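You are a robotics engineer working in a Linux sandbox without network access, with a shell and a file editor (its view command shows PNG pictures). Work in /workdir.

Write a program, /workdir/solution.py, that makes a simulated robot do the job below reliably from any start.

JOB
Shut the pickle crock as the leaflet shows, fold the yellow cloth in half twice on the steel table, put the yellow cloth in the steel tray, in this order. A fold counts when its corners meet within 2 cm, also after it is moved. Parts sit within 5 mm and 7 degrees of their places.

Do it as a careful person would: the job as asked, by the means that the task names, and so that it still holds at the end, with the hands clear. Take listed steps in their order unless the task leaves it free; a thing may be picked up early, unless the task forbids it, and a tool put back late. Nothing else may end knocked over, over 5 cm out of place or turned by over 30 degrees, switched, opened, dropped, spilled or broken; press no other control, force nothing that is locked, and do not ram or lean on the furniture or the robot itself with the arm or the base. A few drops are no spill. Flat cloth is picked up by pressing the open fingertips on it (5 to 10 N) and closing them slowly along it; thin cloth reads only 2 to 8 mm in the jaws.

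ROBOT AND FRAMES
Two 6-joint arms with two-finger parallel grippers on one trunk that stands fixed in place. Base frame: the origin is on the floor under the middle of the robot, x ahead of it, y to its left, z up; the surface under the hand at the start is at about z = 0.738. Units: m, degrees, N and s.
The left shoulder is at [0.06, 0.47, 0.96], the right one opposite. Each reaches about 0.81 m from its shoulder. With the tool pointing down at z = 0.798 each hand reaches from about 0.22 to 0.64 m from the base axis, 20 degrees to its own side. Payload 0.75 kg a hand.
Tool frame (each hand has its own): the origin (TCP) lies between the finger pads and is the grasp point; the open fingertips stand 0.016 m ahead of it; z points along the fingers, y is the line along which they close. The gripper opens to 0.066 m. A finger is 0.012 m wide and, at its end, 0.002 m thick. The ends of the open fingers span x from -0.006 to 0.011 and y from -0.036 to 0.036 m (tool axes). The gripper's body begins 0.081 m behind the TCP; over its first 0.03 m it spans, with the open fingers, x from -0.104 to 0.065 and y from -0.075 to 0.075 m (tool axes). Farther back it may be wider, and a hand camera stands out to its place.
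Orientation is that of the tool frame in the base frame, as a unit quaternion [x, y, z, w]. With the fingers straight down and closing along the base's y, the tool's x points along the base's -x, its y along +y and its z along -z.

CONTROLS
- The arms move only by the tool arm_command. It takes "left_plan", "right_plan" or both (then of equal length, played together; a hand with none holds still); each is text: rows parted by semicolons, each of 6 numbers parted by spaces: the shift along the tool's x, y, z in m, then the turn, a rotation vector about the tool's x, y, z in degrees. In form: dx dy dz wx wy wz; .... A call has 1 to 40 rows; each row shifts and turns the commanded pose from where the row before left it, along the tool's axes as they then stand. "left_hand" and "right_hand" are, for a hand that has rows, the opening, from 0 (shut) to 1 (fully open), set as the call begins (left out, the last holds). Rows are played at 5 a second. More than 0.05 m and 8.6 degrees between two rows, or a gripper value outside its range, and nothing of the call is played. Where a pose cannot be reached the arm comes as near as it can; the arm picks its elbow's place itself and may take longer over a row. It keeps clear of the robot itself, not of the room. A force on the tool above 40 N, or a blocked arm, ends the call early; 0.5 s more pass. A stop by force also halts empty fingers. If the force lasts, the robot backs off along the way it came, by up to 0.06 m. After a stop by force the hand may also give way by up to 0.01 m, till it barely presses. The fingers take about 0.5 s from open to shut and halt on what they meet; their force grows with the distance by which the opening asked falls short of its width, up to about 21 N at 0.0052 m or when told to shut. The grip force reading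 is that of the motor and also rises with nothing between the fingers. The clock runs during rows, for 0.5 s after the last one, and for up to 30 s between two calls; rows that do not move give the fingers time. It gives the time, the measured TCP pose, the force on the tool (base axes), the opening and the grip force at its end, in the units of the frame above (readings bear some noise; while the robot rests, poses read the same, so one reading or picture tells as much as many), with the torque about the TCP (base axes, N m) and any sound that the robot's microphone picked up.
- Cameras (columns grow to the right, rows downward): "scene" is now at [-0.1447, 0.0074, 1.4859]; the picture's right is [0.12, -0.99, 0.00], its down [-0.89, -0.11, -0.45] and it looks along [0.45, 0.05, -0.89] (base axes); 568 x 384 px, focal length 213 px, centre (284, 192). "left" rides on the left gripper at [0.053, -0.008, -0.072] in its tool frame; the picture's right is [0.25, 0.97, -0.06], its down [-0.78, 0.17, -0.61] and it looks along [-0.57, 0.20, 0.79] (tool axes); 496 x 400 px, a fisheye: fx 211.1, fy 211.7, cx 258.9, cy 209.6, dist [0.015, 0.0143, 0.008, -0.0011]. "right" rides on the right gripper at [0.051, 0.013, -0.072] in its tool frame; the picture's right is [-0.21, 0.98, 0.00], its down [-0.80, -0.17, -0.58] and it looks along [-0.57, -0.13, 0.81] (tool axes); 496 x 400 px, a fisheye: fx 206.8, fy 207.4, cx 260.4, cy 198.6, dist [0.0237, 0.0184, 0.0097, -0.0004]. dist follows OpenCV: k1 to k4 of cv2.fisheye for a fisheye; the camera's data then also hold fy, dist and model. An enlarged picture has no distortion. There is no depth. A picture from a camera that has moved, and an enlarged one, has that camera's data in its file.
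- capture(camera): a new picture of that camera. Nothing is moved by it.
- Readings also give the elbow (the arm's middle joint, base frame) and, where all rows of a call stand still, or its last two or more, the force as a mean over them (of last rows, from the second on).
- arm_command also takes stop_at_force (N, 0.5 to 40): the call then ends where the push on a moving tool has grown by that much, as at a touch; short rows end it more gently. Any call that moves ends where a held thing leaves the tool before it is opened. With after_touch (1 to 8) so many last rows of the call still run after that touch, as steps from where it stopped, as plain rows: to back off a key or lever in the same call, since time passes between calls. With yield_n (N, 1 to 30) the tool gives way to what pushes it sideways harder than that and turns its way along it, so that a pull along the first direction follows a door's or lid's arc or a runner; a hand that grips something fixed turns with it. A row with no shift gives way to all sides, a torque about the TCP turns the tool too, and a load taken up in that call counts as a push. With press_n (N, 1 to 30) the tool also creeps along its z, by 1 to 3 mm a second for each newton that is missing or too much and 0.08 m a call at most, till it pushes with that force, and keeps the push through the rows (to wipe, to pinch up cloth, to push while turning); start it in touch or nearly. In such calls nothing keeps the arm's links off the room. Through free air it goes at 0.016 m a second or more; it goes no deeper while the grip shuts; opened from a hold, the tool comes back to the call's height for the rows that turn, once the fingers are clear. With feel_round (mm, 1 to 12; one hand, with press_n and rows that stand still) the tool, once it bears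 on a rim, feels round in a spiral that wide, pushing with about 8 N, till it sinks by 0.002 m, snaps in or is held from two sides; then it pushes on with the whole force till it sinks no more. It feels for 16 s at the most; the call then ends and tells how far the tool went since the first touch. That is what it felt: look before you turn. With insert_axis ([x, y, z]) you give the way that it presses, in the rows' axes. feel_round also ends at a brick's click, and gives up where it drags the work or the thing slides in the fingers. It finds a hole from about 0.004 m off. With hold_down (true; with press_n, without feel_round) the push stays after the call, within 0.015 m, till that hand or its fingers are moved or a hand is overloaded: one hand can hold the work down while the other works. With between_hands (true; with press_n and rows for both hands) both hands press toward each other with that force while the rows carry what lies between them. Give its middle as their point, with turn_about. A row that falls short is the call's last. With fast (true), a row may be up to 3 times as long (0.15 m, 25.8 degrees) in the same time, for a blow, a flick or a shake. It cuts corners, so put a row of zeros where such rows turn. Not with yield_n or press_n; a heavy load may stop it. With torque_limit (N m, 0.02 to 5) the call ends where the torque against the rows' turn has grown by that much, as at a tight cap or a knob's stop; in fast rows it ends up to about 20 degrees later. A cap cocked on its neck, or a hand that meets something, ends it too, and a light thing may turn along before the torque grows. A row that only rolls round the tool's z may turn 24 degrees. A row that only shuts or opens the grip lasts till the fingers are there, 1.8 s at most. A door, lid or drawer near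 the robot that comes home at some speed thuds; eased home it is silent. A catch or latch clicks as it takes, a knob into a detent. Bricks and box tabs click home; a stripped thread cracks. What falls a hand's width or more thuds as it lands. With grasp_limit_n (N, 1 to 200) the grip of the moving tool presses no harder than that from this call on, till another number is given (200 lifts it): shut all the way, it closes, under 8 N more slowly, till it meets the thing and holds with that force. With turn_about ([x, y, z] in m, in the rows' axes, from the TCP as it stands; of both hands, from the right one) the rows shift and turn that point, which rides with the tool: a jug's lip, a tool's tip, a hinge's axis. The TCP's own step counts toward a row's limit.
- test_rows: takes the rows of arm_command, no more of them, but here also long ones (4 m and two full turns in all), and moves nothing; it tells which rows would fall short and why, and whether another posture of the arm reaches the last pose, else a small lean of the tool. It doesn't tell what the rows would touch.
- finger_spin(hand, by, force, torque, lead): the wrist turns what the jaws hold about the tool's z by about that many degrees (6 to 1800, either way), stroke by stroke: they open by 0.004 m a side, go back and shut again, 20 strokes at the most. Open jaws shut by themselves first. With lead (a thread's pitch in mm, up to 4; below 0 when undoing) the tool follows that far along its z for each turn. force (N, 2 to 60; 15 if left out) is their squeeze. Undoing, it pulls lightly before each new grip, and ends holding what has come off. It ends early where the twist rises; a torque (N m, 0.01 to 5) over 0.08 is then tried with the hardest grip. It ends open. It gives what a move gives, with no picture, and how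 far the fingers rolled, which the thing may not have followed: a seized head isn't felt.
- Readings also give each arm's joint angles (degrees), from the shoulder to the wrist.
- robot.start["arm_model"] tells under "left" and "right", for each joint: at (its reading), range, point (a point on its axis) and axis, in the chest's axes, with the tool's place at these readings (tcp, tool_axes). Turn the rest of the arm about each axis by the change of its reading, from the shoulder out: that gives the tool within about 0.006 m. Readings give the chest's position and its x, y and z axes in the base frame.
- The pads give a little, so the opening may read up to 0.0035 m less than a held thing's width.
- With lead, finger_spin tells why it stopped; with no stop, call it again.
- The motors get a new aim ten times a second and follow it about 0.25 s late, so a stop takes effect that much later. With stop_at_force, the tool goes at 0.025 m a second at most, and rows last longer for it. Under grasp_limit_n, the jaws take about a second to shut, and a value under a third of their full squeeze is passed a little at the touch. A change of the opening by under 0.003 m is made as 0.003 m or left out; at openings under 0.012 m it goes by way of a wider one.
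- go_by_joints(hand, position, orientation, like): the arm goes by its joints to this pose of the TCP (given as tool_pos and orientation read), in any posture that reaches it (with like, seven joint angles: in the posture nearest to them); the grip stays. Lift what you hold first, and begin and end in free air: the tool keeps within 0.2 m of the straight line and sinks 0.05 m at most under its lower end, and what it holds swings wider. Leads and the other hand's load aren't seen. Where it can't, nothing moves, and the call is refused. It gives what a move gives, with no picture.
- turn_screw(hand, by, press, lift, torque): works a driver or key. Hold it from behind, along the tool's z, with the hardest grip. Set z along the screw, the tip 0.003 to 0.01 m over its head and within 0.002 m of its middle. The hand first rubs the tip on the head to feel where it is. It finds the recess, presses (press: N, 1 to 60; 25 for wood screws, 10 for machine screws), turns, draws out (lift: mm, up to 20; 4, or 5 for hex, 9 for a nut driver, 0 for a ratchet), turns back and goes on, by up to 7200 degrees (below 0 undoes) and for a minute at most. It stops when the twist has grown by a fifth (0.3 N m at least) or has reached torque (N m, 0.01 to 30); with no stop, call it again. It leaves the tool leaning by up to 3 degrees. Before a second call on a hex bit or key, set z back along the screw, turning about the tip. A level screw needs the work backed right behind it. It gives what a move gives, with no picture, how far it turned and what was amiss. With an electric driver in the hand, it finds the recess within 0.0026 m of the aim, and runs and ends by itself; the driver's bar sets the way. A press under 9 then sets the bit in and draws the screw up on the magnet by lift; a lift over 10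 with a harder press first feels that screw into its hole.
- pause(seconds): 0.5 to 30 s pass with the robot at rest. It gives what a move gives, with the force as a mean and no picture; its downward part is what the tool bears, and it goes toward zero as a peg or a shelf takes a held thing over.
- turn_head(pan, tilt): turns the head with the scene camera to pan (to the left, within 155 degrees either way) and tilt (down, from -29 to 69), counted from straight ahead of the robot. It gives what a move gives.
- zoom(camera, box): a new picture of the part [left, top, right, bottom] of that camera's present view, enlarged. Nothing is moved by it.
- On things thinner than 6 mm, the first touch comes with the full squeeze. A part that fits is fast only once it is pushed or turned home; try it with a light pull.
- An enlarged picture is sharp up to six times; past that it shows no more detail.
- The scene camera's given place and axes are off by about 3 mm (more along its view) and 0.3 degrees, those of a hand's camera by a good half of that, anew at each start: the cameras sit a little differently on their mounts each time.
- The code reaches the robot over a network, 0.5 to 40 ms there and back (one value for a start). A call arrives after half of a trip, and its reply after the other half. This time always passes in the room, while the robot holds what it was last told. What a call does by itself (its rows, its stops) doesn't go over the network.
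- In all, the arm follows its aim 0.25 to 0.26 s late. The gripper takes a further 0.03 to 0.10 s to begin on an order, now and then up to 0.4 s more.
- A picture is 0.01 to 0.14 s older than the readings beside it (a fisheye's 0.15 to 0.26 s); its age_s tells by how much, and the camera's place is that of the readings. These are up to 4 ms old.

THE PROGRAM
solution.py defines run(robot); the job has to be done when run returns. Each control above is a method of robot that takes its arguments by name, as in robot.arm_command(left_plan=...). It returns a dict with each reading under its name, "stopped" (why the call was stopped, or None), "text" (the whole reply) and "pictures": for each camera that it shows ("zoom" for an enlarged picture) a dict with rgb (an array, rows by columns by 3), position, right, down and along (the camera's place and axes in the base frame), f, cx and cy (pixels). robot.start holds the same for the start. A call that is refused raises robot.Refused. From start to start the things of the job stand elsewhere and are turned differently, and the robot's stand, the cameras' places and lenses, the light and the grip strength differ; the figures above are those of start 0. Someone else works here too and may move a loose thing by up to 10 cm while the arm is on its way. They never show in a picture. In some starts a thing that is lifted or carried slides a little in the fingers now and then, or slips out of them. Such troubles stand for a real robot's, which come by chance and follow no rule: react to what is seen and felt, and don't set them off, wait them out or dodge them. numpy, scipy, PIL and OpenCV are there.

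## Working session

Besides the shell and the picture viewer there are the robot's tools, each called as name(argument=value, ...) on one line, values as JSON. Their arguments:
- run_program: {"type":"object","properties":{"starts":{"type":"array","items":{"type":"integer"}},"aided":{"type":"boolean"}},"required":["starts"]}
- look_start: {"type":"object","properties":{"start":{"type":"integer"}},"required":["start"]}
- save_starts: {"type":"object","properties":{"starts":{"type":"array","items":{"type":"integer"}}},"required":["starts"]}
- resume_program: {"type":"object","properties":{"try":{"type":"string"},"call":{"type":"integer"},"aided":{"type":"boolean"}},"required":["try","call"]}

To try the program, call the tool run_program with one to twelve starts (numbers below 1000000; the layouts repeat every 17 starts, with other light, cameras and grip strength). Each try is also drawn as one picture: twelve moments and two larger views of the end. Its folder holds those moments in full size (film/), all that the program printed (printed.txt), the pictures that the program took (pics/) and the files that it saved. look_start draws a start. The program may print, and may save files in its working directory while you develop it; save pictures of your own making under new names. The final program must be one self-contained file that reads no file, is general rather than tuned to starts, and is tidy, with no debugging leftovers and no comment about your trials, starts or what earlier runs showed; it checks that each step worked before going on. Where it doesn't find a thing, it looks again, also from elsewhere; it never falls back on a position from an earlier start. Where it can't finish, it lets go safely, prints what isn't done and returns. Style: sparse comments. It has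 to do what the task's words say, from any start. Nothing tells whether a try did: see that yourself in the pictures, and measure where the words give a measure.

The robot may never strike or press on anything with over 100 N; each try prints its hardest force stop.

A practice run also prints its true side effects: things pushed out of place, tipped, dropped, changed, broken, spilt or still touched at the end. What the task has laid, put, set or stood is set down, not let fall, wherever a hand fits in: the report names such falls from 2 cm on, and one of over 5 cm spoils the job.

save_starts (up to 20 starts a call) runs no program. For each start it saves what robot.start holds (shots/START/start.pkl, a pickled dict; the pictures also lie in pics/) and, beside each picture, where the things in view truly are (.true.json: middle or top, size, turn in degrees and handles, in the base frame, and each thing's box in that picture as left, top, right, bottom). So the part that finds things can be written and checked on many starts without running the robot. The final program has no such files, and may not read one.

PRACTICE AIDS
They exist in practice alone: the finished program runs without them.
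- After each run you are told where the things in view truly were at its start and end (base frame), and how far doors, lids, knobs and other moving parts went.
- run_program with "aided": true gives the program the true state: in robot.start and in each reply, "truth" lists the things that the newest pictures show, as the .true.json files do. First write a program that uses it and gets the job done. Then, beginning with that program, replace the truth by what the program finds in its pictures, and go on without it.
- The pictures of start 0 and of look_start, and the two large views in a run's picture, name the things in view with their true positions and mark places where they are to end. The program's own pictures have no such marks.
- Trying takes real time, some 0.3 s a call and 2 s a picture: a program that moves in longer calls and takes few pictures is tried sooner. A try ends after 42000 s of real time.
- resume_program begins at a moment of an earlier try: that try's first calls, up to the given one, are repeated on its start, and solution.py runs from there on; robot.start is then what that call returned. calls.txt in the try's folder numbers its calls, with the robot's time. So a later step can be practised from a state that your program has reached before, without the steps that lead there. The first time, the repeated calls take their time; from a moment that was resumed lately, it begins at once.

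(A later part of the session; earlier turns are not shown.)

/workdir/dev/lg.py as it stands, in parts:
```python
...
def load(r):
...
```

```bash
cd /workdir/dev; cat m_motion.py m_scene.py
```

```text
"""Shuts the pickle crock, folds the yellow cloth twice and lays it in the steel tray."""
from dataclasses import dataclass
from functools import cached_property
from itertools import product

import cv2
import numpy as np
from scipy import ndimage as ndi
from scipy.optimize import least_squares
from scipy.spatial.transform import Rotation as Rot

UP = np.array([0.0, 0.0, 1.0])
DOWN = Rot.from_quat([0, 1, 0, 0])
HANDS = ("left", "right")

# Arm and gripper (m)
UPPER_ARM, FOREARM, HAND_LENGTH = 0.30588, 0.3, 0.19975
TIP = 0.016
FULL_OPENING = 0.066
JOINT_STIFFNESS = 320
HAND_BOXES = (((-0.024, 0.024), 0.045, (-0.081, -0.035)), ((-0.036, 0.036), 0.075, (-0.105, -0.081)),
              ((-0.036, 0.036), 0.036, (-0.235, -0.105)), ((0.045, 0.068), 0.022, (-0.095, -0.06)),
              ((-0.117, -0.07), 0.024, (-0.135, -0.085)))
HAND_POINTS = np.array([point for x, y, z in HAND_BOXES
                        for point in product(np.linspace(*x, 4), np.linspace(-y, y, 9), np.linspace(*z, 4))]
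                       + list(product((-0.006, 0.011), (-0.036, 0.036), (-0.01, TIP))))


class Setback(Exception):
    """A step did not work out."""


def persist(step, tries):
    for _ in range(tries - 1):
        try:
            return step()
        except Setback as setback:
            dbg('SETBACK', setback)
            print(f"Trying again: {setback}")
    return step()


# ---------------------------------------------------------------- geometry

def length(v):
    return np.linalg.norm(v, axis=-1)


def unit(v):
    return v / np.maximum(length(v), 1e-12)[..., None]


def level(v):
    return v * np.array([1.0, 1.0, 0.0])


def at_height(p, z):
    return np.array([p[0], p[1], z])


def heading(v):
    return np.arctan2(v[1], v[0])


def direction(angle):
    return np.array([np.cos(angle), np.sin(angle), 0.0])


def wrap(angle, period=2 * np.pi):
    return (angle + period / 2) % period - period / 2


def attitude(yaw, lean=0.0):
    """Fingers down, closing across the heading `yaw`, their tips swung along it by `lean`."""
    return Rot.from_euler("ZY", [yaw, -lean]) * DOWN


def swing(start, end):
    """The least turn that takes one unit vector to another."""
    return Rot.from_rotvec(unit(np.cross(start, end)) * np.arccos(np.clip(start @ end, -1, 1)))


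def grid(centre, yaw, half_x, half_y, cell):
    a, b = np.meshgrid(np.arange(-half_x, half_x, cell), np.arange(-half_y, half_y, cell), indexing="ij")
    return centre + a[..., None] * direction(yaw) + b[..., None] * direction(yaw + np.pi / 2)


def box_corners(centre, yaw, size):
    return np.array([centre + direction(yaw) * size[0] * a / 2 + direction(yaw + np.pi / 2) * size[1] * b / 2
                     for a, b in ((-1, -1), (1, -1), (1, 1), (-1, 1))])


def outside(points, centre, yaw, size):
    """How far these points lie outside a rectangle."""
    return (abs((points - centre) @ Rot.from_euler("z", yaw).as_matrix()) - np.divide(size, 2))[..., :2].max(-1)


# ---------------------------------------------------------------- motion

class Arm:
    """One arm. `pos` and `rot` are its calibrated pose; `reading` and `aim` are in the motors' terms."""

    def __init__(self, name, start):
        self.name = name
        self.side = 1 if name == "left" else -1
        self.shoulder = np.add(start["chest position"], start["arm_model"][name]["point"][1])
        self.errors = self.calibration = np.zeros(17)
        self.lead = np.zeros(3)
        self.read(start)
        self.aim = self.reading

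    def read(self, reply):
        self.reading = np.array(reply[self.name + "_tool_pos"], float), Rot.from_quat(reply[self.name + "_orientation"])
        self.pos, self.rot = self.corrected(*self.reading)
        self.force = np.array(reply.get(self.name + "_mean force", reply[self.name + "_wrist_force"]))
        self.push, self.torque = self.force[2], np.array(reply[self.name + "_ft_torque"])
        self.width = reply[self.name + "_gripper_width"]

    def links(self, pos, rot):
        wrist = pos - HAND_LENGTH * rot.apply(UP)
        out = wrist - self.shoulder
        span = min(length(out), UPPER_ARM + FOREARM - 1e-6)
        slope = np.arccos(unit(out)[2]) - np.arccos((UPPER_ARM ** 2 + span ** 2 - FOREARM ** 2) / (2 * UPPER_ARM * span))
        return self.shoulder + UPPER_ARM * (np.sin(slope) * unit(level(out)) + np.cos(slope) * UP), wrist

    def error_basis(self, pos, rot):
        """How joint offsets, sag, and shifts of tool and base move the tool: one twist a column."""
        elbow, wrist = self.links(pos, rot)
        axes = rot.as_matrix().T
        across, fore = unit(np.cross(UP, wrist - self.shoulder)), unit(wrist - elbow)
        hinges = [(UP, self.shoulder), (across, self.shoulder), (across, elbow), (fore, wrist),
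                  (unit(np.cross(fore, axes[2])), wrist), *((axis, pos) for axis in axes)]
        turns = [np.r_[np.cross(axis, pos - point), axis] for axis, point in hinges]
        ahead = np.cross(across, UP)
        sags = [turns[1] * (unit(elbow - self.shoulder) @ ahead - 0.5), turns[2] * (fore @ ahead - 1),
                turns[4] * (axes[2] @ ahead)]
        return np.transpose(turns + sags + [np.r_[axis, 0, 0, 0] for axis in (*axes, *np.eye(3))])

    def likely_errors(self):
        """Maps unit normals to the arm's own errors, which mostly cancel at the fingertips."""
        spread = np.r_[0.025, 0.015, 0.02, 0.04, 0.035, 0.003, 0.003, 0.05, [0.005] * 3, [0.0015] * 3]
        shift = self.error_basis(np.array([0.42, 0.22 * self.side, 0.88]), attitude(-0.3 * self.side))[:3, :14] / 0.002
        return np.linalg.cholesky(np.linalg.inv(np.diag(spread ** -2) + shift.T @ shift))

    def trim(self, shift=(0, 0, 0)):
        """Adds a shift that holds for the work at hand to the calibration."""
        self.errors = self.calibration + np.r_[np.zeros(14), shift]
        self.pos, self.rot = self.corrected(*self.reading)

    def corrected(self, pos, rot):
        twist = self.error_basis(pos, rot) @ self.errors
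        return pos + twist[:3], Rot.from_rotvec(twist[3:]) * rot

    def uncorrected(self, pos, rot):
        raw = pos, rot
        for _ in range(3):
            twist = self.error_basis(*raw) @ self.errors
            raw = pos - twist[:3], Rot.from_rotvec(-twist[3:]) * rot
        return raw

    def reaches(self, pos, rot, spare=0.012):
        pos, rot = self.uncorrected(pos, rot)
        pos = pos + spare * unit(level(pos - self.shoulder))
        elbow, wrist = self.links(pos, rot)
        return (length(wrist - self.shoulder) < UPPER_ARM + FOREARM and elbow[2] > self.shoulder[2] + 0.05
                and length(level(wrist - self.shoulder)) > 0.22 and -0.53 < unit(wrist - elbow) @ rot.apply(UP) < 0.95)

    def within_reach(self, pos, rot):
        nearer = (pos - back * direction(self.bearing(pos)) for back in np.arange(0, 0.3, 0.004))
        return next((p for p in nearer if self.reaches(p, rot)), pos)

    def bearing(self, pos):
        return heading(pos - self.shoulder)


class Body:
    """Moves the arms through poses given in the base frame."""

    RUN_UP = ((-0.008, 0.025), (-0.008, 0.025), (-0.003, 0.025), (0.0015, 0.02), (0.0015, 0.012), (0, 0.005), (0, 0))

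    def __init__(self, robot):
        self.robot = robot
        self.arms = self.left, self.right = [Arm(name, robot.start) for name in HANDS]

    def send(self, rows, still=False, **options):
        """Plays up to 40 commanded poses an arm."""
        for arm, poses in rows.items():
            steps = []
            for pos, rot in poses:
                back = arm.aim[1].inv()
                steps.append([*back.apply(pos - arm.aim[0]), *(back * rot).as_rotvec(degrees=True)])
                arm.aim = pos, rot
            options[arm.name + "_plan"] = ";".join(" ".join(f"{v:.6f}" for v in step) for step in steps)
        reply = self.robot.arm_command(**options)
        for arm in self.arms:
            arm.read(reply)
        short = [arm for arm in rows if f"{arm.name} hand out of reach" in reply["text"]]
        failed = reply["stopped"] or short and not still
        for arm in rows if failed else short:
            arm.aim, arm.lead = arm.reading, np.zeros(3)
        if failed and not still:
            raise Setback(reply["stopped"] or "a pose is out of reach")

    def move(self, paths, speed=0.18, rest=0, opening=None, **options):
        """Takes each arm through its list of poses; the lists are equally long and run in step."""
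        step = speed / 5
        turn = min(0.14, 5 * step)
        rows = {arm: [arm.aim] for arm in paths}
        for goals in zip(*paths.values()):
            legs = []
            for arm, (pos, rot) in zip(paths, goals):
                (here, held), (pos, rot) = rows[arm][-1], arm.uncorrected(pos, rot)
                legs.append((arm, here, held, pos + arm.lead - here, (held.inv() * rot).as_rotvec()))
            count = int(np.ceil(max(max(length(d) / step, length(w) / turn, 1) for *_, d, w in legs)))
            for arm, here, held, d, w in legs:
                rows[arm] += [(here + d * k, held * Rot.from_rotvec(w * k)) for k in np.arange(1, count + 1) / count]
        rows = {arm: poses[1:] + poses[-1:] * rest for arm, poses in rows.items()}
        if opening is not None:
            options.update({arm.name + "_hand": opening / FULL_OPENING for arm in paths})
        for first in range(0, max(map(len, rows.values())), 40):
            self.send({arm: poses[first:first + 40] for arm, poses in rows.items()}, **options)

    def drag(self, paths, speed=0.05):
        """Moves on with the present lead over the true pose, and so with the present push."""
        leads = {arm: arm.lead for arm in paths}
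        for arm in paths:
            arm.lead = arm.aim[0] - arm.reading[0]
        self.move({arm: [(pos, arm.aim[1] * arm.reading[1].inv() * rot) for pos, rot in poses] for arm, poses in paths.items()},
                  speed, rest=2)
        for arm in paths:
            arm.lead = leads[arm]

    def shift(self, offsets, speed=0.05, rest=0):
        count = int(np.ceil(max(max(length(d) for d in offsets.values()) * 5 / speed, 1)))
        shares = np.minimum(np.arange(1, count + rest + 1) / count, 1)
        self.send({arm: [(arm.aim[0] + d * k, arm.aim[1]) for k in shares] for arm, d in offsets.items()})

    def grip(self, arms, opening, rows=3, shift=0.0):
        self.send({arm: [(arm.aim[0] + shift, arm.aim[1])] * rows for arm in arms}, still=True,
                  **{arm.name + "_hand": opening / FULL_OPENING for arm in arms})

    def settle(self, goals, within=0.0015, tries=5):
        """Comes down onto the goals by the same short run-up until the joints' friction is made up for."""
        for _ in range(tries):
            aside = {arm: direction(arm.bearing(pos) + np.pi / 2) for arm, (pos, _) in goals.items()}
            self.move({arm: [(pos + y * aside[arm] + z * UP, rot) for y, z in self.RUN_UP]
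                       for arm, (pos, rot) in goals.items()}, speed=0.12, rest=2)
            misses = {arm: pos - arm.pos for arm, (pos, _) in goals.items()}
            goals = {arm: goal for arm, goal in goals.items() if length(misses[arm] * [1, 1, 0.2]) > within}
            if not goals:
                return
            for arm in goals:
                arm.lead = np.clip(arm.lead + 0.8 * misses[arm], -0.015, 0.015)


# ---------------------------------------------------------------- the table

BOARD = (0.33, 0.21, 0.008)
TRAY = (0.275, 0.21, 0.022)
WORK_AREA = np.array([0.5, 0.0, 0.74])
HEAD_POSES = ((0, 52), (10, 47), (-10, 58))
CALIBRATION_POSES = (((0.35, 0.19, 1.02), -0.6, 0.0), ((0.34, 0.14, 0.93), -0.7, 0.0), ((0.47, 0.17, 0.92), -1.0, 0.4),
                     ((0.53, 0.21, 0.94), -1.6, 0.0), ((0.34, 0.33, 0.95), -0.5, 0.0))


class Bench:
    """The robot at the table. Places are in the frame of the scene camera, to which both hands are calibrated."""

    def __init__(self, robot):
        self.body = Body(robot)
        self.eyes = Eyes(robot, self.body)

    def park(self, arms=None):
        """Takes the hands up and out of the scene camera's view."""
        for arm in self.body.arms:
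            arm.trim()
        self.body.move({arm: [(at_height(arm.pos - 0.03 * unit(level(arm.pos - arm.shoulder)), max(arm.pos[2], 0.92)), arm.rot),
                              (np.array([0.32, 0.58 * arm.side, 1.03]), DOWN)] for arm in arms or self.body.arms},
                       speed=0.22, rest=1)

    def survey(self):
        for pan, tilt in HEAD_POSES:
            try:
                self.park()
                self.eyes.turn_head(pan, tilt)
                wide = self.eyes.zoom(WORK_AREA, 0.68)
                self.learn_colours(wide)
                self.find_board(wide)
                self.calibrate([(*polygon_edge(box_corners(self.board, self.board_yaw, BOARD)), "light"),
                                self.cloth_edge(self.eyes.zoom(self.cloth_rim(wide).mean(0), 0.3))])
                return
            except Setback as setback:
                trouble = setback
        raise trouble

    def learn_colours(self, wide):
        pixels = wide.pixel(grid(WORK_AREA, 0, 0.25, 0.5, 0.01))
        self.bare_warm, self.bare_yellow = (np.percentile(sample(image, pixels), 33) for image in (wide.warm, wide.yellow))

    def coloured(self, view):
        return ndi.maximum_filter((view.warm > self.bare_warm + 0.3).astype(np.float32), 5)

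    def find_board(self, wide):
        """The work board's size in the picture gives the table's height."""
        centre, yaw = find_rectangle(wide, WORK_AREA + BOARD[2] * UP, (0.45, 0.7), BOARD, True, self.coloured(wide))
        x, share = fit_edges([self.eyes.zoom(centre - [0.015, 0, 0], 0.29)],
                             lambda x, view: [(*polygon_edge(box_corners(x[:3], x[3], BOARD)), "light")],
                             [*centre, yaw], [0.02, 0.02, 0.01, 0.1])
        self.board, self.board_yaw, self.table = x[:3], x[3], x[2] - BOARD[2]
        self.near_edge = max(x[0] + (x[1] - y) * np.tan(x[3]) for y in (-0.06, 0.1)) - BOARD[0] / 2 - 0.037
        if share < 0.4 or abs(self.table - WORK_AREA[2]) > 0.025:
            raise Setback("the work board is not in sight")

    def off_board(self, points):
        return outside(points, self.board, self.board_yaw, BOARD)

    def fit_tray(self, centre, yaw):
        """The tray's place and yaw, and the share of its rim that shows there."""
        rim = self.table + TRAY[2]
        x, share = fit_edges([self.eyes.zoom(at_height(centre, rim), 0.23)],
                             lambda x, view: [(*polygon_edge(box_corners(at_height(x, rim), x[2], TRAY)), "line")],
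                             [*centre[:2], yaw], [0.03, 0.03, 0.1], (6, 4, 4))
        return at_height(x, self.table), x[2], share

    def find_tray(self):
        wide = self.eyes.zoom(WORK_AREA, 0.68)
        side = np.array([0.5, -np.sign(self.board[1]) * 0.3, self.table + TRAY[2]])
        centre, yaw, share = self.fit_tray(*find_rectangle(wide, side, (0.4, 0.4), TRAY, False, self.coloured(wide)))
        if share < 0.3:
            raise Setback("the steel tray is not in sight")
        return centre, yaw, share

    def cloth_mask(self, view):
        alike = (view.yellow > self.bare_yellow + 0.27) & (view.ruddy < 0.47) & (view.dark < 0.5)
        labels, count = ndi.label(ndi.binary_opening(alike, iterations=2))
        if not count:
            raise Setback("no yellow cloth is in sight")
        core = labels == 1 + np.bincount(labels.ravel(), (0.47 - view.ruddy).ravel())[1:].argmax()
        return ndi.binary_fill_holes(ndi.binary_dilation(core, iterations=3, mask=alike))

    def cloth_rim(self, view, height=0.002):
        contours = cv2.findContours(self.cloth_mask(view).astype(np.uint8), cv2.RETR_EXTERNAL, cv2.CHAIN_APPROX_NONE)[0]
        return view.point(max(contours, key=len)[:, 0], self.table + height)

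    def cloth_edge(self, view):
        points = ndi.gaussian_filter1d(self.cloth_rim(view), 1.5, axis=0, mode="wrap")
        tangents = unit(np.roll(points, -3, 0) - np.roll(points, 3, 0))
        hit, _, good = find_edges(view, points, tangents, "yellow", 3)
        return view.point(hit, points[0, 2])[good][::10], tangents[good][::10], "yellow"

    def calibrate(self, edges):
        """Finds each arm's errors from how its camera sees edges that the scene camera has placed."""
        arms, views = self.body.arms, []
        for pos, yaw, lean in CALIBRATION_POSES:
            self.body.move({arm: [(np.multiply(pos, [1, arm.side, 1]), attitude(yaw * arm.side, lean))] for arm in arms},
                           speed=0.22, rest=2, opening=FULL_OPENING)
            for arm in arms:
                view = self.eyes.capture(arm.name)
                view.arm, view.tool, view.basis = arm, arm.reading[0], arm.error_basis(*arm.reading)
                views.append(view)

        # The unknowns: fourteen for each arm, three for the scene camera's shift.
        mixing = {arm: np.zeros((17, 31)) for arm in arms}
        for k, arm in enumerate(arms):
            mixing[arm][:14, 14 * k:14 * k + 14] = arm.likely_errors()
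            mixing[arm][14:, 28:] = 0.007 * np.eye(3)

        def model(x, view):
            view.correct(view.tool, view.basis @ mixing[view.arm] @ x)
            return edges

        def contrast(view, twist):
            view.correct(view.tool, twist)
            total = 0
            for points, tangents, kind in edges:
                at, normal = edge_normals(view, points, tangents)
                fall = sample(getattr(view, kind), at - 5 * normal) - sample(getattr(view, kind), at + 5 * normal)
                total += np.clip(fall, 0, 0.3)[(sample(view.dark, at + 5 * normal) < 0.5) & view.shows(at)].sum()
            return total

        x = np.zeros(31)
        twists = [np.r_[0, 0, 0, turn] for turn in product(np.radians(np.arange(-6, 6.1, 1.5)), repeat=3)]
        for first, second in zip(views[:2], views[2:4]):
            twist = max(twists, key=lambda t: contrast(first, t) + contrast(second, t))
            x[:28] += np.linalg.pinv(first.basis @ mixing[first.arm][:, :28]) @ twist
        for count, reaches in ((4, (12, 8, 5)), (len(views), (12, 8, 5, 3))):
            x, share = fit_edges(views[:count], model, np.zeros(31), np.ones(31), reaches, start=x)
        dbg('calib', round(share, 2), x[28:] * 7, round(length(x), 1))
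        if share < 0.25:
            raise Setback("the cameras do not agree on the table")
        for arm in arms:
            arm.calibration = mixing[arm] @ x
            arm.trim()
```

```bash
cd /workdir/dev; cat m_vision.py; cat t35.py; cat t36.py; cat x.py; cat mk; cat final.py; cat d3
```

```text
# ---------------------------------------------------------------- pictures

LEAST_STEP = {"light": 0.04, "line": 0.03, "warm": 0.07, "yellow": 0.1, "stone": 0.15}


class View:
    """A picture, its camera, and the maps in which edges are sought."""

    def __init__(self, picture, distance=0.25):
        self.rgb = picture["rgb"]
        self.given = (np.array(picture["position"], float),
                      Rot.from_matrix(np.transpose([picture[k] for k in ("right", "down", "along")])))
        self.pos, self.axes = self.given[0], self.given[1].as_matrix()
        self.focal = np.array([picture["f"], picture.get("fy", picture["f"])])
        self.centre = np.array([picture["cx"], picture["cy"]]) - 0.5
        self.fisheye = picture.get("dist") if picture.get("model") == "fisheye" else None
        self.size = np.array(self.rgb.shape[1::-1])
        self.scale = picture["f"] / distance
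        soft = cv2.GaussianBlur(self.rgb.astype(np.float32), (0, 0), 0.8)
        red, green, blue = np.moveaxis(soft, 2, 0)
        self.dark = (soft.max(2) < 0.27 * np.percentile(soft.max(2), 90)).astype(np.float32)
        self.light = np.log(soft.mean(2) + 15)
        self.warm = 2 * (red - blue) / (red + blue + 30)
        self.yellow = 2 * (np.minimum(red, green) - blue) / (green + blue + 30)
        self.ruddy = (red - green) / np.maximum(red - blue, 10)

    @cached_property
    def stone(self):
        """About 1 where the picture is speckled, 0 on plain faces, steps and thin lines."""
        def disc(width):
            return cv2.getStructuringElement(cv2.MORPH_ELLIPSE, (2 * round(width * self.scale / 2) + 3,) * 2)

        grain = disc(0.0035)
        speckle = cv2.morphologyEx(self.light, cv2.MORPH_CLOSE, grain) - cv2.morphologyEx(self.light, cv2.MORPH_OPEN, grain)
        speckle = cv2.morphologyEx(cv2.morphologyEx(speckle, cv2.MORPH_CLOSE, grain), cv2.MORPH_OPEN, disc(0.007))
        return cv2.GaussianBlur(np.clip(speckle / 0.25 - 0.4, 0, 1), (0, 0), 1.0)

    def correct(self, about, twist):
        turn = Rot.from_rotvec(twist[3:])
        self.pos, self.axes = about + twist[:3] + turn.apply(self.given[0] - about), (turn * self.given[1]).as_matrix()

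    def lens(self, angle):
        return angle * (1 + sum(k * angle ** (2 * i + 2) for i, k in enumerate(self.fisheye)))

    def pixel(self, points):
        q = (np.asarray(points) - self.pos) @ self.axes
        if self.fisheye is None:
            return q[..., :2] / np.maximum(q[..., 2:], 1e-4) * self.focal + self.centre
        angle = np.arctan2(length(q[..., :2]), q[..., 2])[..., None]
        return unit(q[..., :2]) * self.lens(np.minimum(angle, 1.6)) * self.focal + self.centre

    def ray(self, pixels):
        m = (np.asarray(pixels, float) - self.centre) / self.focal
        return unit(np.concatenate([m, np.ones_like(m[..., :1])], -1)) @ self.axes.T

    def point(self, pixels, z):
        d = self.ray(pixels)
        return self.pos + d * (z - self.pos[2]) / np.minimum(d[..., 2:], -1e-3)

    def shows(self, pixels, margin=3):
        return np.all((pixels > margin) & (pixels < self.size - 1 - margin), axis=-1)


class Eyes:
    """Takes pictures of places given in the base frame."""

    def __init__(self, robot, body):
        self.robot = robot
        self.scene = View(robot.start["pictures"]["scene"])
        self.riding = {}
        for arm in body.arms:
            view = self.riding[arm] = View(robot.start["pictures"][arm.name])
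            view.pos, view.axes = arm.rot.inv().apply(view.pos - arm.pos), arm.rot.inv().as_matrix() @ view.axes

    def capture(self, camera):
        return View(self.robot.capture(camera=camera)["pictures"][camera])

    def turn_head(self, pan, tilt):
        self.robot.turn_head(pan=pan, tilt=tilt)
        self.robot.pause(seconds=0.5)
        self.scene = self.capture("scene")

    def zoom(self, point, half_width, arm=None):
        """An enlarged picture from the scene camera, or from that arm's."""
        camera = self.riding[arm] if arm else self.scene
        point = arm.rot.inv().apply(point - arm.pos) if arm else point
        distance = length(point - camera.pos) if arm else (point - camera.pos) @ camera.axes[:, 2]
        half = np.minimum(camera.focal * half_width / distance * [1, 1 if arm else 0.676], camera.size / 2)
        middle = np.clip(camera.pixel(point), half, camera.size - half)
        reply = self.robot.zoom(camera=arm.name if arm else "scene", box=[int(v) for v in (*middle - half, *middle + half)])
        view = View(reply["pictures"]["zoom"], distance)
        if arm:
            view.correct(arm.reading[0], arm.error_basis(*arm.reading) @ arm.errors)
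        return view


def sample(image, pixels):
    return ndi.map_coordinates(image, [pixels[..., 1], pixels[..., 0]], order=1, mode="nearest")


def polygon_edge(corners, count=30):
    """Points and tangents along a polygon that runs counter-clockwise."""
    sides = np.roll(corners, -1, 0) - corners
    share = np.linspace(0.06, 0.94, count)[None, :, None]
    return (corners[:, None] + share * sides[:, None]).reshape(-1, 3), np.repeat(unit(sides), count, 0)


def round_edge(view, foot, axis, profile, hole=False, count=60):
    """The outline of a turned shape, or of a bore, given as circles of (radius, height)."""
    angle = np.linspace(0, 2 * np.pi, count, endpoint=False)[:, None]
    first = unit(np.cross([0, 1, 0], axis))
    out = np.cos(angle) * first + np.sin(angle) * np.cross(axis, first)
    (radii, heights), eye, sign = np.transpose(profile), view.pos - foot, -1 if hole else 1
    best = (sign * (radii - (out @ eye)[:, None]) / (eye @ axis - heights)).argmax(1)
    return foot + radii[best, None] * out + heights[best, None] * axis, sign * np.cross(axis, out)


def edge_normals(view, points, tangents):
    at = view.pixel(points)
    along = unit(view.pixel(points + 1e-4 * tangents) - at)
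    return at, along[..., ::-1] * [-1, 1]


def find_edges(view, points, tangents, kind, reach):
    """For each model point the strongest fall of a map across the edge: pixels, normals, validity."""
    at, normal = edge_normals(view, points, tangents)
    steps = np.arange(-reach - 1, reach + 2.0)
    line = at[:, None] + steps[None, :, None] * normal[:, None]
    profile = sample(getattr(view, "light" if kind == "line" else kind), line)
    fall = profile[:, :-2] - profile[:, 2:]
    fall = abs(fall) if kind == "line" else fall
    best = fall.argmax(1)
    good = (best > 0) & (best < 2 * reach)
    best = np.clip(best, 1, 2 * reach - 1)
    a, b, c = (fall[np.arange(len(best)), best + k] for k in (-1, 0, 1))
    hit = at + (best - reach + np.clip(0.5 * (a - c) / (a - 2 * b + c - 1e-9), -1, 1))[:, None] * normal
    good &= (b > LEAST_STEP[kind]) & view.shows(hit) & (sample(view.dark, hit + 4 * normal) < 0.5)
    return hit, normal, good


def edge_misses(view, points, found):
    hit, normal, good = found
    return ((view.pixel(points) - hit) * normal).sum(1)[good]


def robust(miss, scale):
    return np.sign(miss) * np.sqrt(np.log1p((miss / scale) ** 2))


def fit_edges(views, model, guess, spread, reaches=(10, 6, 3, 3), start=None):
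    """Fits model(x, view) -> [(points, tangents, map)]; returns x and the share of points that agree."""
    guess, spread = np.array(guess, float), np.array(spread, float)
    x = guess if start is None else start
    for reach in reaches:
        found = [[find_edges(v, *edge, reach) for edge in model(x, v)] for v in views]

        def misses(x):
            return np.concatenate([edge_misses(v, edge[0], f) for v, fs in zip(views, found)
                                   for edge, f in zip(model(x, v), fs)])

        scaled = least_squares(lambda s: np.r_[robust(misses(guess + s * spread), reach / 4), s],
                               (x - guess) / spread, max_nfev=10).x
        x = guess + scaled * spread
    return x, np.sum(abs(misses(x)) < reach / 2) / sum(len(f[2]) for fs in found for f in fs)


def find_rectangle(view, centre, span, size, signed, avoid):
    """The best place and yaw for a level rectangle's outline near `centre`."""
    cell, best = 0.003, (-np.inf, None, None)
    half = np.round(np.array(size[:2]) / cell / 2).astype(int)
    light = ndi.grey_closing(view.light, 9) if signed else view.light
    for yaw in np.radians(np.arange(-45, 45.1, 1.5)):
        points = grid(centre, yaw, *span, cell)
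        pixels = view.pixel(points)
        top = sample(light, pixels)
        plain = view.shows(pixels) & (sample(avoid, pixels) < 0.5)
        score = 0
        for axis in (0, 1):
            slope = np.gradient(top, axis=axis) * plain
            for side in (-1, 1):
                edge = np.clip(-side * slope, -0.03, 0.03) if signed else np.minimum(abs(slope), 0.08)
                edge = ndi.uniform_filter1d(edge, int(1.8 * half[1 - axis]), 1 - axis, mode="constant")
                edge = ndi.shift(edge, -side * half[axis] * np.eye(2)[axis], order=0)
                score = score + np.sqrt(np.maximum(ndi.maximum_filter1d(edge, 3, axis) + 0.3 * edge, 0))
        at = np.unravel_index(score.argmax(), score.shape)
        if score[at] > best[0]:
            best = (score[at], points[at], yaw)
    return best[1:]
def main(x):
    c=x.c
    if x.sid%17==16: Crock(x.B).shut();dbg('CROCK')
    persist(c.fold,4);spy_miss('FOLD2')
    t=x.r.T['cloth tray']['top'];c.put_in_tray();T=x.r.T
    spy_miss('TRAY',I(np.subtract(T['yellow cloth']['centre'],T['cloth tray']['top']))[:2],I(length(np.subtract(t,T['cloth tray']['top']))))
def main(x):
    k=Crock(x.B);k.shut();dbg('CROCK',x.r.last['clock'] if 'clock' in x.r.last else 0)
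    c=x.c
    persist(c.fold,4);x.miss('FOLD2',[(3,0),(2,0),(1,0)])
    t=x.r.T['cloth tray']['top'];c.put_in_tray();x.miss('TRAY',[(3,0),(2,0),(1,0)]);T=x.r.T
    dbg('TRAY at',I(np.subtract(T['yellow cloth']['centre'],T['cloth tray']['top'])),'moved',I(length(np.subtract(t,T['cloth tray']['top']))))

import traceback
class X:
    def __init__(s,robot):
        _G['x']=s;s.r=_Rec(robot)
        if robot.start['clock']>5:
            import pickle,base64;q=s.r.start
            s.sid,(V,cal),aims,q['arm_model'],T=pickle.loads(base64.b64decode(_STATES))[q['clock']]
            s.r.T={t['name']:t for t in T}
            q['pictures']={c:s.r.capture(camera=c)['pictures'][c] for c in ('scene',)+HANDS};s.B=Bench(s.r);vars(s.B).update(V)
            for a,c,(p,R) in zip(s.B.body.arms,cal,aims): a.calibration=c;a.trim();a.aim=p,Rot.from_quat(R)
        else: s.sid=_sid(robot);s.B=Bench(s.r);s.B.survey()
        s.var=s.sid//17;s.b=s.B.body;s.z=s.B.table;s.c=Cloth(s.B)
        s.off=s.B.board-s.r.T['crock work board']['centre']-[0,0,.004]
    def corners(s): return np.array(s.r.T['yellow cloth']['own_corners'])+s.off
    def look(s):
        s.B.eyes.zoom(np.array(s.r.T['yellow cloth']['centre'])+[0,0,.02],.3);return s.corners()
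    def miss(s,tag,pairs,*a):
        C=s.corners();dbg(tag,*[((C[i]-C[j])[:2]*1000).round().astype(int) for i,j in pairs],(C[:,2]*1000-s.z*1000).astype(int),s.r.T['yellow cloth']['lies_open'],'max',I(length(level(C-C[:,None])).max()),I(length(C-C[:,None]).max()),*a)
def spy_miss(tag,*a): _G['x'].miss(tag,[(3,0),(2,0),(1,0)],*a)
def spy(tag,*a):
    x=_G['x'];W=np.array([q.width*1000 for q in x.b.arms]);C=x.look()
    if tag=='corners': dbg(tag,*[I(c-C[np.argmin(length(C-c)+3*(C[:,2]-x.z))])[:2] for c in a[0]])
    else: dbg(tag,I(C[0]-[0,0,x.z]),*I(C[[3,2,1]]-level(C[0])-[0,0,x.z]),*a)
def run(robot):
    try: main(X(robot))
    except Exception as e: dbg(" < ".join(f"{f.name}:{f.lineno}" for f in traceback.extract_tb(e.__traceback__)[::-1]),repr(e)[:150])
def I(v): return (np.array(v)*1000).round().astype(int)

def _true(name,near):
    x=_G['x'];c=[t for t in x.r.last.get('truth') or [] if t['name']==name] or [x.r.T[name]]
    return min(c,key=lambda t:length(t['centre']+x.off-near))
def spy_thing(tag,th,share,*a):
    t=_true(th.shape.name,th.foot);dbg(tag,th.shape.name[-4:],I(th.at(th.shape.height/2)-t['centre']-_G['x'].off),'tilt',np.degrees(th.axis[:2]),t['tilt'],round(share,2),*a)
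def spy_grasp(th,e): dbg('grasp',I(e))
def spy_over(h,e):
    x=_G['x'];a=x.b.left;x.B.eyes.capture('left');t=_true(h.shape.name,a.pos);c=_true('pickle crock',a.pos)
    dbg('over',I(e),'true',I(np.subtract(t['centre'],c['centre'])-[0,0,.0495+h.shape.height/2]),t['tilt'])

def spy2(tag,*a):
    x=_G['x'];C=x.look();l,r=x.b.arms;u=unit(level(l.rot.apply([0,1,0])));u*=np.sign(u[0]);A=np.array([u,np.cross(UP,u),UP]).T;T=tips_of(l)
    if tag in('lifted','drawn'): dbg(tag,'sp',I(length(T-tips_of(r))),*I((C[[2,1]]-T)@A),np.array([l.width,r.width])*1000)
    else: o=at_height(C[0],x.z);dbg(tag,round(np.degrees(heading(u))),'T',I((T-o)@A),*I((C[[3,2,1]]-o)@A),*a)
    return length(C[2]-C[1])<.022 and C[2,2]-x.z>.02
cd /workdir/dev; cat m_motion.py m_vision.py m_scene.py m_shapes.py m_crock.py m_cloth.py rec.py ids.py states.py x.py $@ > ../solution.py; python -m py_compile ../solution.py
 python lint.py
import re,ast
src=''.join(open(f'/workdir/dev/m_{m}.py').read() for m in 'motion vision scene shapes crock cloth main'.split())
out=[l for l in src.split('\n') if not re.match(r'\s*(dbg|spy\w*)\(',l) and not l.rstrip().endswith('#D')]
src='\n'.join(out);ast.parse(src)
open('/workdir/solution.py','w').write(src)
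for i,l in enumerate(out):
    if len(l)>130 or re.search(r'\b(dbg|spy|I)\(',l): print(i+1,len(l),l.strip()[:60])
print(len(out),'lines')
#!/usr/bin/env python
import sys,re
from lg import rundir
for s in sys.argv[2:]:
    out=[];seen=0
    for l in open(rundir(sys.argv[1]+'_start'+s)+'/dbg.txt'):
        n,tag,*r=re.sub(r'\[ +','[',l).replace(' ]',']').split();r=' '.join(r)
        if tag=='CROCK': out=[];continue
        if 'true' in r or tag in('find','measure','held','lower','slid','calib','look','press','hang','end','grasp','ironed','lag') or 'held thing' in r: continue
        if tag=='state':
            if r[-1]=='1' and int(r.split()[0][1:])>500: out.append('strip '+r[r.index(']')+2:-2])
            continue
        if tag=='out' and int(r.split()[0])>200: continue
        if tag=='trim': seen=1
        if tag=='pinch' and not seen: continue
        if tag=='swept': r=' '.join(re.findall(r'\[.*?\]',r)[2:])
        if tag=='over': k=re.findall(r'\[.*?\]|\S+',r);r=' '.join([k[2]]+k[6:])
        if tag=='lifted': r=' '.join(re.findall(r'\[.*?\]',r)[:2])
        out.append(('\n  '+n+' ' if tag in('over','FOLD2','TRAY','SETBACK','STOP') else '')+{'corners':'c'}.get(tag,tag)+' '+r)
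    print('==',s,*out)
```

```bash
cd /workdir/dev; cat lg.py; cat rec.py; cat a32.py; cat r2.py; cat st.py; ls /workdir; nproc; free -g | head -2; df -h /workdir | tail -1
```

```text
import pickle,glob,json,numpy as np
from PIL import Image
def rundir(r):
    r=str(r)
    if '_' in r: a,b=r.split('_'); return sorted(glob.glob(f'/workdir/runs/{int(a):03d}_*{b}'),key=len)[0]
    return sorted(glob.glob(f'/workdir/runs/{int(r):03d}_*'))[0]
def load(r):
    L={};f=open(rundir(r)+'/log.pkl','rb')
    files=sorted(glob.glob(rundir(r)+'/pics/*.png'),key=lambda p:int(p.split('/')[-1].split('_')[0]))
    files=[p for p in files if not p.split('/')[-1].startswith('000')]
    while 1:
        try: n,name,kw,q=pickle.load(f)
        except EOFError: return L
        if n>0 and name!='note':
            for c,p in q['pictures'].items():
                p['file']=files.pop(0) if files else None
        L[n]=(name,kw,q)
def pic(L,n):
    p=dict(next(iter(L[n][2]['pictures'].values())))
    p['rgb']=np.array(Image.open(p['file']).convert('RGB'));return p

np.set_printoptions(precision=1,suppress=True,linewidth=220)
class _Rec:
    def __init__(s, robot):
        s._r = robot; s.start = robot.start; s.Refused = robot.Refused; s.n = 0; s.T = {}; _G['r'] = s
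        s.f = open('log.pkl', 'wb'); s._dump('start', {}, robot.start)
    def _dump(s, name, kw, r):
        import pickle
        q = dict(r); q['pictures'] = {c: {k: v for k, v in p.items() if k != 'rgb'} for c, p in r.get('pictures', {}).items()}
        pickle.dump((s.n, name, kw, q), s.f); s.f.flush(); s.last = r
        for t in r.get('truth') or []: s.T[t['name']] = t
    def __getattr__(s, name):
        def call(**kw):
            r = getattr(s._r, name)(**kw)
            s.n += 1; s._dump(name, kw, r)
            if r.get('stopped') or 'out of reach' in r.get('text', ''): dbg('STOP', r.get('stopped') or [l for l in r['text'].split('\n') if 'reach' in l])
            return r
        return call
_G = {}
_DBG = open('dbg.txt', 'w')
def dbg(*a):
    print(_G['r'].n, *a, file=_DBG, flush=True)
import sys,re
from lg import *
np.set_printoptions(linewidth=200)
for run,ss in (('059','0 4 5 6 7 8 10 11 13 14 16'),('060','1 3 4 7 8 10 11 13 14 15')):
  for s in ss.split():
    r=f'{run}_start{s}';L=load(r);D=[l.split() for l in open(rundir(r)+'/dbg.txt')]
    ns=[[int(l[0]) for l in D if l[1]==t][-1] for t in('FOLD2','grasp','TRAY')];w=[l[2] for l in D if l[1]=='pinch'][-1]
    out=[]
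    for n in ns:
        while not any(t['name']=='yellow cloth' for t in L[n][2].get('truth') or []): n-=1
        C=np.array([t for t in L[n][2]['truth'] if t['name']=='yellow cloth'][0]['own_corners']);out.append(((C[[3,2,1]]-C[0])[:,:2]*1000).round().astype(int))
    print(r,w,'y',out[0][:,1],(out[1]-out[0])[:,1],(out[2]-out[1])[:,1],' x',out[0][:,0],(out[1]-out[0])[:,0],(out[2]-out[1])[:,0])
def main(x):
    c=x.c;arm=x.b.right;T=x.r.T['cloth tray'];tray=at_height(T['top']+x.off,x.z);yaw=np.radians(T['yaw']+90)
    aside=direction(yaw+np.pi/2);rot=least_lean(arm,[tray+.19*aside],yaw);A=np.array([direction(yaw),aside,UP]).T
    def note():
        C=x.look();print(I((tips_of(arm)-tray)@A)[1:],I((C[0]-tray)@A),*I((C[[3,2,1]]-C[0])@A))
    note()
    for out,up in ST:
        x.b.move({arm:[by_tips(tray+.008*direction(yaw)+min(out,(tips_of(arm)-tray)@aside)*aside+up*UP,rot)]},.06);note()
    c.let_go([arm],.04);note()
ST=(.16,.06),(.12,.11),(.03,.115),(.075,.115),(.065,.095),(.025,.062),(-.01,.035),(-.04,.015)
# st.py RUN start:call ...  -> states.py (bench state + commanded poses) for resumed runs
import sys,base64,os
from lg import *
G={'dbg':lambda *a:0}
exec(''.join(open(f'm_{m}.py').read() for m in 'motion vision scene'.split()),G)
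from scipy.spatial.transform import Rotation as Rot
class Replay:
    def __init__(s,L,d):
        s.L=L;s.n=0;s.start=L[0][2]
        for c,p in s.start['pictures'].items(): p['rgb']=np.array(Image.open(f'/workdir/shots/{d}/pics/000_{c}.png').convert('RGB'))
    def __getattr__(s,name):
        def call(**kw):
            s.n+=1;assert s.L[s.n][0]==name,(s.n,name);q=s.L[s.n][2]
            for p in q['pictures'].values(): p['rgb']=np.array(Image.open(p['file']).convert('RGB'))
            return q
        return call
S={}
for a in sys.argv[2:]:
    st,ns=a.split(':');r=f'{sys.argv[1]}_start{st}';L=load(r);cf=f'/tmp/st_{r}.pkl'
    if not os.path.exists(cf):
        B=G['Bench'](Replay(L,st));B.survey()
        pickle.dump(({k:v for k,v in vars(B).items() if k not in('body','eyes')},[a.calibration for a in B.body.arms]),open(cf,'wb'))
    ns=list(map(int,ns.split(',')));rd=lambda q,h:(np.array(q[h+'_tool_pos']),Rot.from_quat(q[h+'_orientation']))
    aim={h:rd(L[0][2],h) for h in('left','right')}
    for n in range(1,max(ns)+1):
        name,kw,q=L[n]
        for h in aim:
            if h+'_plan' in kw and name=='arm_command':
                for row in kw[h+'_plan'].split(';'):
                    v=np.array(row.split(),float);p,R=aim[h];aim[h]=p+R.apply(v[:3]),R*Rot.from_rotvec(v[3:],degrees=True)
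                if q['stopped'] or f'{h} hand out of reach' in q['text']: aim[h]=rd(q,h)
        if n in ns:
            assert name=='arm_command',(a,n,name,[k for k in range(n-6,n+6) if L[k][0]=='arm_command'])
            S[q['clock']]=(int(st),pickle.load(open(cf,'rb')),[(p,R.as_quat()) for p,R in aim.values()],L[0][2]['arm_model'],L[0][2]['truth'])
open('states.py','w').write('_STATES=%r\n'%base64.b64encode(pickle.dumps(S)))
__pycache__
dev
pics
runs
shots
solution.py
start0
v
2
               total        used        free      shared  buff/cache   available
Mem:               3           0           3           0           0           3
/dev/vda        252G  7.2G   75G   9% /
```

```bash
cd /workdir/dev; python - <<'E'
from lg import *
L=load('061_start26')
for n in list(range(20,75)):
    name,kw,q=L[n];T=[t for t in q.get('truth') or [] if t['name']=='yellow cloth']
    print(n,name[:4],list(q['pictures']),len(T),q.get('left_gripper_width'),end=' | ')
print();print(T or [t for t in L[0][2]['truth'] if t['name']=='yellow cloth'])
E
cat /workdir/runs/061_*start26/dbg.txt | cut -c1-150; python a32.py
```

```text
20 arm_ [] 1 0.066 | 21 capt ['left'] 1 None | 22 capt ['right'] 1 None | 23 arm_ [] 1 0.066 | 24 zoom ['zoom'] 1 None | 25 zoom ['zoom'] 1 None | 26 zoom ['zoom'] 1 None | 27 arm_ [] 1 0.0418 | 28 arm_ [] 1 0.0418 | 29 arm_ [] 1 0.0418 | 30 arm_ [] 1 0.0418 | 31 arm_ [] 1 0.0418 | 32 arm_ [] 1 0.0418 | 33 arm_ [] 1 0.0418 | 34 arm_ [] 1 0.0418 | 35 arm_ [] 1 0.0418 | 36 arm_ [] 1 0.0418 | 37 arm_ [] 1 0.0418 | 38 arm_ [] 1 0.0418 | 39 arm_ [] 1 0.0418 | 40 arm_ [] 1 0.0418 | 41 arm_ [] 1 0.0418 | 42 arm_ [] 1 0.0418 | 43 arm_ [] 1 0.0418 | 44 arm_ [] 1 0.0418 | 45 arm_ [] 1 0.036 | 46 arm_ [] 1 0.0282 | 47 arm_ [] 1 0.0226 | 48 arm_ [] 1 0.017 | 49 arm_ []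 1 0.0102 | 50 arm_ [] 1 0.0059 | 51 arm_ [] 1 0.0059 | 52 arm_ [] 1 0.0019 | 53 arm_ [] 1 0.0019 | 54 arm_ [] 1 0.0019 | 55 zoom ['zoom'] 1 None | 56 arm_ [] 1 0.0019 | 57 arm_ [] 1 0.0019 | 58 arm_ [] 1 0.0298 | 59 arm_ [] 1 0.0298 | 60 arm_ [] 1 0.0298 | 61 zoom ['zoom'] 1 None | 62 zoom ['zoom'] 1 None | 63 zoom ['zoom'] 1 None | 64 arm_ [] 1 0.004 | 65 arm_ [] 1 0.004 | 66 arm_ [] 1 0.0037 | 67 arm_ [] 1 0.004 | 68 arm_ [] 1 0.0037 | 69 arm_ [] 1 0.0031 | 70 arm_ [] 1 0.0037 | 71 arm_ [] 1 0.0037 | 72 arm_ [] 1 0.0037 | 73 arm_ [] 1 0.004 | 74 arm_ [] 1 0.004 | 
[{'name': 'yellow cloth', 'centre': [0.459, -0.001, 0.741], 'corners': [[0.268, 0.064, 0.743], [0.279, -0.081, 0.753], [0.657, -0.041, 0.739], [0.607, 0.087, 0.746]], 'top_z': 0.769, 'own_corners': [[0.607, 0.087, 0.746], [0.268, 0.064, 0.743], [0.263, 0.054, 0.739], [0.592, 0.087, 0.739]], 'lies_open': 0.46}]
22 calib 0.53 [-4.2  1.1 -2.3] 6.5
25 look [ 422 -125] [299 399] -4.8 [3 2 1 2]
26 state [290  85   1] [294 -24   2] [ 259 -420    1] [ -38 -395    5] 0
44 press 15 z-1 r1 z-1 r-0
53 pinch [1.9 1.9] [ 6 17]
55 hang [259  69  60] [  2 -15  40] [   0 -392   49] [ -13 -387   48] 0.08
62 look [ 403 -124] [150 394] -1.5 [12  3  1 12]
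63 state [345  78   2] [-11 -13   1] [  -9 -402    1] [ -19 -397    6] 1
76 look [453   0] [380 153] 3.8 [ 3 36 12 12]
77 state [601  89   8] [-15   0   1] [-344  -33    1] [-339  -23    5] 1
77 end -14 2
78 corners [-1  9]
82 trim [1 3] [6 1]
101 press 17 z3 r-1 z-1 r1
102 STOP stopped in row 1 (left hand): the held thing left the tool; the commanded pose is now the measured one
111 pinch [2.8 2.2] [24 18]
113 lifted sp 105 [ 1  7 -2] [ 3  6 32] [2.8 2.2]
117 corners [10 -2]
119 seen [-2  2] [-6  0]
122 over 6 T [-41 -12  20] [-5  8  1] [-40  -5  18] [-42  -4  51]
127 swept 6 T [-16  -6  53] [-4  7  1] [ 2 -4 13] [11  5  6]
145 ironed 3 T [-23  -8  60] [-7  5  1] [ 5 -2  9] [10  8  3] 2
162 ironed 4 T [-24  -2  59] [-8  5  1] [ 5 -2  9] [6 9 2] 2
165 look [451   5] [192 148] 16.9 [1 4 7 7]
166 state [509  86   3] [-8  4  1] [ 5 -2  9] [5 9 2] 2
166 FOLD2 [-8  4] [ 5 -2] [5 9] [3 2 9 1] 0.26 max 14 16
169 look [451   5] [192 148] 16.9 [1 3 8 6]
171 slid [-8  4] [ 5 -2] [5 9] [3 2 9 1] 0.26 max 14 16 [ 18 245] 21
176 press 3 z-0 r1
182 look [ 432 -228] [196 150] -2.7 [ 1  3 10  7]
184 slid [-6  7] [ 2 -4] [5 5] [3 3 9 1] 0.26 max 14 16 [-1 13] 1
187 look [ 432 -228] [196 150] -2.7 [ 1  3 10  8]
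190 trim [0 1]
206 press 15 z-3 r-1
220 pinch [6.8] [12]
221 grasp [ 519 -200    3] [-4  8  1] [ 1 -3  8] [6 5 3]
223 lag [ 0  6 -3]
230 out -24 0.77
230 TRAY [-8 15] [  4 -15] [ 7 -4] [ 6  6 12  5] 0.24 max 32 33 [ 5 -4] 0
059_start0 [4.1] y [-8  6  4] [ 2 -8 -4] [ 5  0 -5]  x [ 4 -2  9] [  0 -11  -6] [-2  8  1]
059_start4 [4.9] y [-4  5  7] [-1  2  0] [ 4 -5 -7]  x [  2 -25 -10] [0 0 1] [0 2 1]
059_start5 [8.] y [-1 -3  4] [ 0 -8 -2] [ 2 -2 -2]  x [  2 -12  -4] [ 0 -4  0] [0 4 2]
059_start6 [3.7] y [-5  7  2] [1 3 0] [12 -3  4]  x [  0 -15  -3] [-1  3  1] [-2  4  4]
059_start7 [4.8] y [5 3 7] [  0 -10   0] [ 4 -3 -3]  x [ -5 -25  -3] [ 0 -7  1] [-8  4 -3]
059_start8 [7.8] y [-4  4  6] [0 1 1] [ 4 -6 -4]  x [  1 -12  -4] [ 0 -2 -1] [ 1  3 -1]
059_start10 [7.5] y [ 8 -6  1] [ 1 -3 -1] [-9 -4 -3]  x [ -9 -18  -3] [ 1 -4 -2] [-1  4  1]
059_start11 [7.] y [17 15 15] [-1 -9 -5] [ 3  0 -4]  x [ -8 -11  -4] [ 1 -9 -4] [1 3 3]
059_start13 [4.7] y [-1  2  6] [-1 -6 -2] [  1 -11  -4]  x [ 1 -9 -3] [ 0 -2  1] [-1  8  2]
059_start14 [10.5] y [-2 -8 -4] [0 1 0] [ 2 -5  2]  x [-1 -8  0] [ 0 -4  0] [ 0 -1 -1]
059_start16 [6.2] y [-3 -8  2] [ 0 -5 -2] [ 6 -1  1]  x [ 5 13 17] [-1 -4 -1] [-3  9  1]
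060_start1 [7.5] y [-10 -17  -5] [0 1 0] [ 6 -2 -1]  x [  0 -10   4] [-1 -5 -2] [1 6 2]
060_start3 [4.6] y [-3  2  4] [ 0 -5 -3] [ 3 -2 -3]  x [ 2 -2  4] [ 0 -5 -2] [ 1  0 -2]
060_start4 [6.5] y [-5  7 11] [ 0 -2 -2] [ 5 -5 -8]  x [ 3 -6  1] [ 1 -1  0] [-2  2  1]
060_start7 [7.2] y [-5  8  5] [ 0 -2 -2] [ 5 -3  0]  x [ 1 -2  6] [ 0 -1  0] [0 3 0]
060_start8 [4.3] y [-7  7  9] [-1 -9 -3] [ 6 -8 -6]  x [  0 -13  -3] [ 0 -7 -1] [ 1 10  4]
060_start10 [4.9] y [ -3 -29 -16] [-2  4  5] [16  7  4]  x [  3 -11  -1] [-1 -7 -7] [-6 -3  0]
060_start11 [7.6] y [2 1 2] [ 1 -6 -1] [14 -4 -7]  x [-4 -3  4] [-1 -4 -2] [2 3 3]
060_start13 [4.6] y [-2  4  6] [ 0 -7 -1] [ 2 -3 -5]  x [ 1 -3  2] [ 0 -6  0] [1 3 2]
060_start14 [10.3] y [-4  5  2] [0 1 0] [ 3 -5 -3]  x [ 1 -8  4] [0 0 0] [-1  1  0]
060_start15 [4.4] y [-3 -4  1] [-1 -7  0] [ 2 -5 -2]  x [  1 -10  -1] [ 0 -3 -1] [-1  7  1]
```

```bash
cd /workdir/dev; cat > a40.py <<'E'
import sys,re,os
from lg import *
from scipy.spatial.transform import Rotation as Rot
np.set_printoptions(linewidth=200,precision=0,suppress=True)
def C(L,n):
    while not any(t['name']=='yellow cloth' for t in L[n][2].get('truth') or []): n-=1
    return np.array([t for t in L[n][2]['truth'] if t['name']=='yellow cloth'][0]['own_corners'])*1000
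L=load('061_start26')
for n in (26,44,47,50,53,54,55,56,57,60,62): print(n,C(L,n).ravel())
E
python a40.py
```

```text
26 [ 296.   83.  739.  258. -312.  743.  555. -337.  739.  590.   59.  740.]
44 [ 297.   83.  739.  261. -312.  742.  555. -337.  739.  590.   59.  740.]
47 [ 307.   83.  739.  272. -313.  742.  547. -337.  739.  582.   61.  740.]
50 [ 315.   84.  739.  280. -312.  742.  539. -334.  739.  569.   64.  740.]
53 [ 331.   88.  739.  272. -305.  742.  533. -331.  739.  564.   65.  740.]
54 [ 264.   67.  798.  251. -320.  786.  264. -325.  787.  266.   52.  778.]
55 [ 265.   67.  798.  252. -320.  786.  265. -325.  787.  267.   52.  778.]
56 [ 346.   73.  739.  302. -318.  740.  311. -322.  739.  326.   65.  739.]
57 [ 351.   76.  740.  332. -322.  744.  343. -326.  739.  341.   63.  739.]
60 [ 351.   76.  740.  332. -321.  744.  342. -326.  739.  340.   63.  739.]
62 [ 351.   76.  740.  332. -321.  744.  342. -326.  739.  340.   63.  739.]
```

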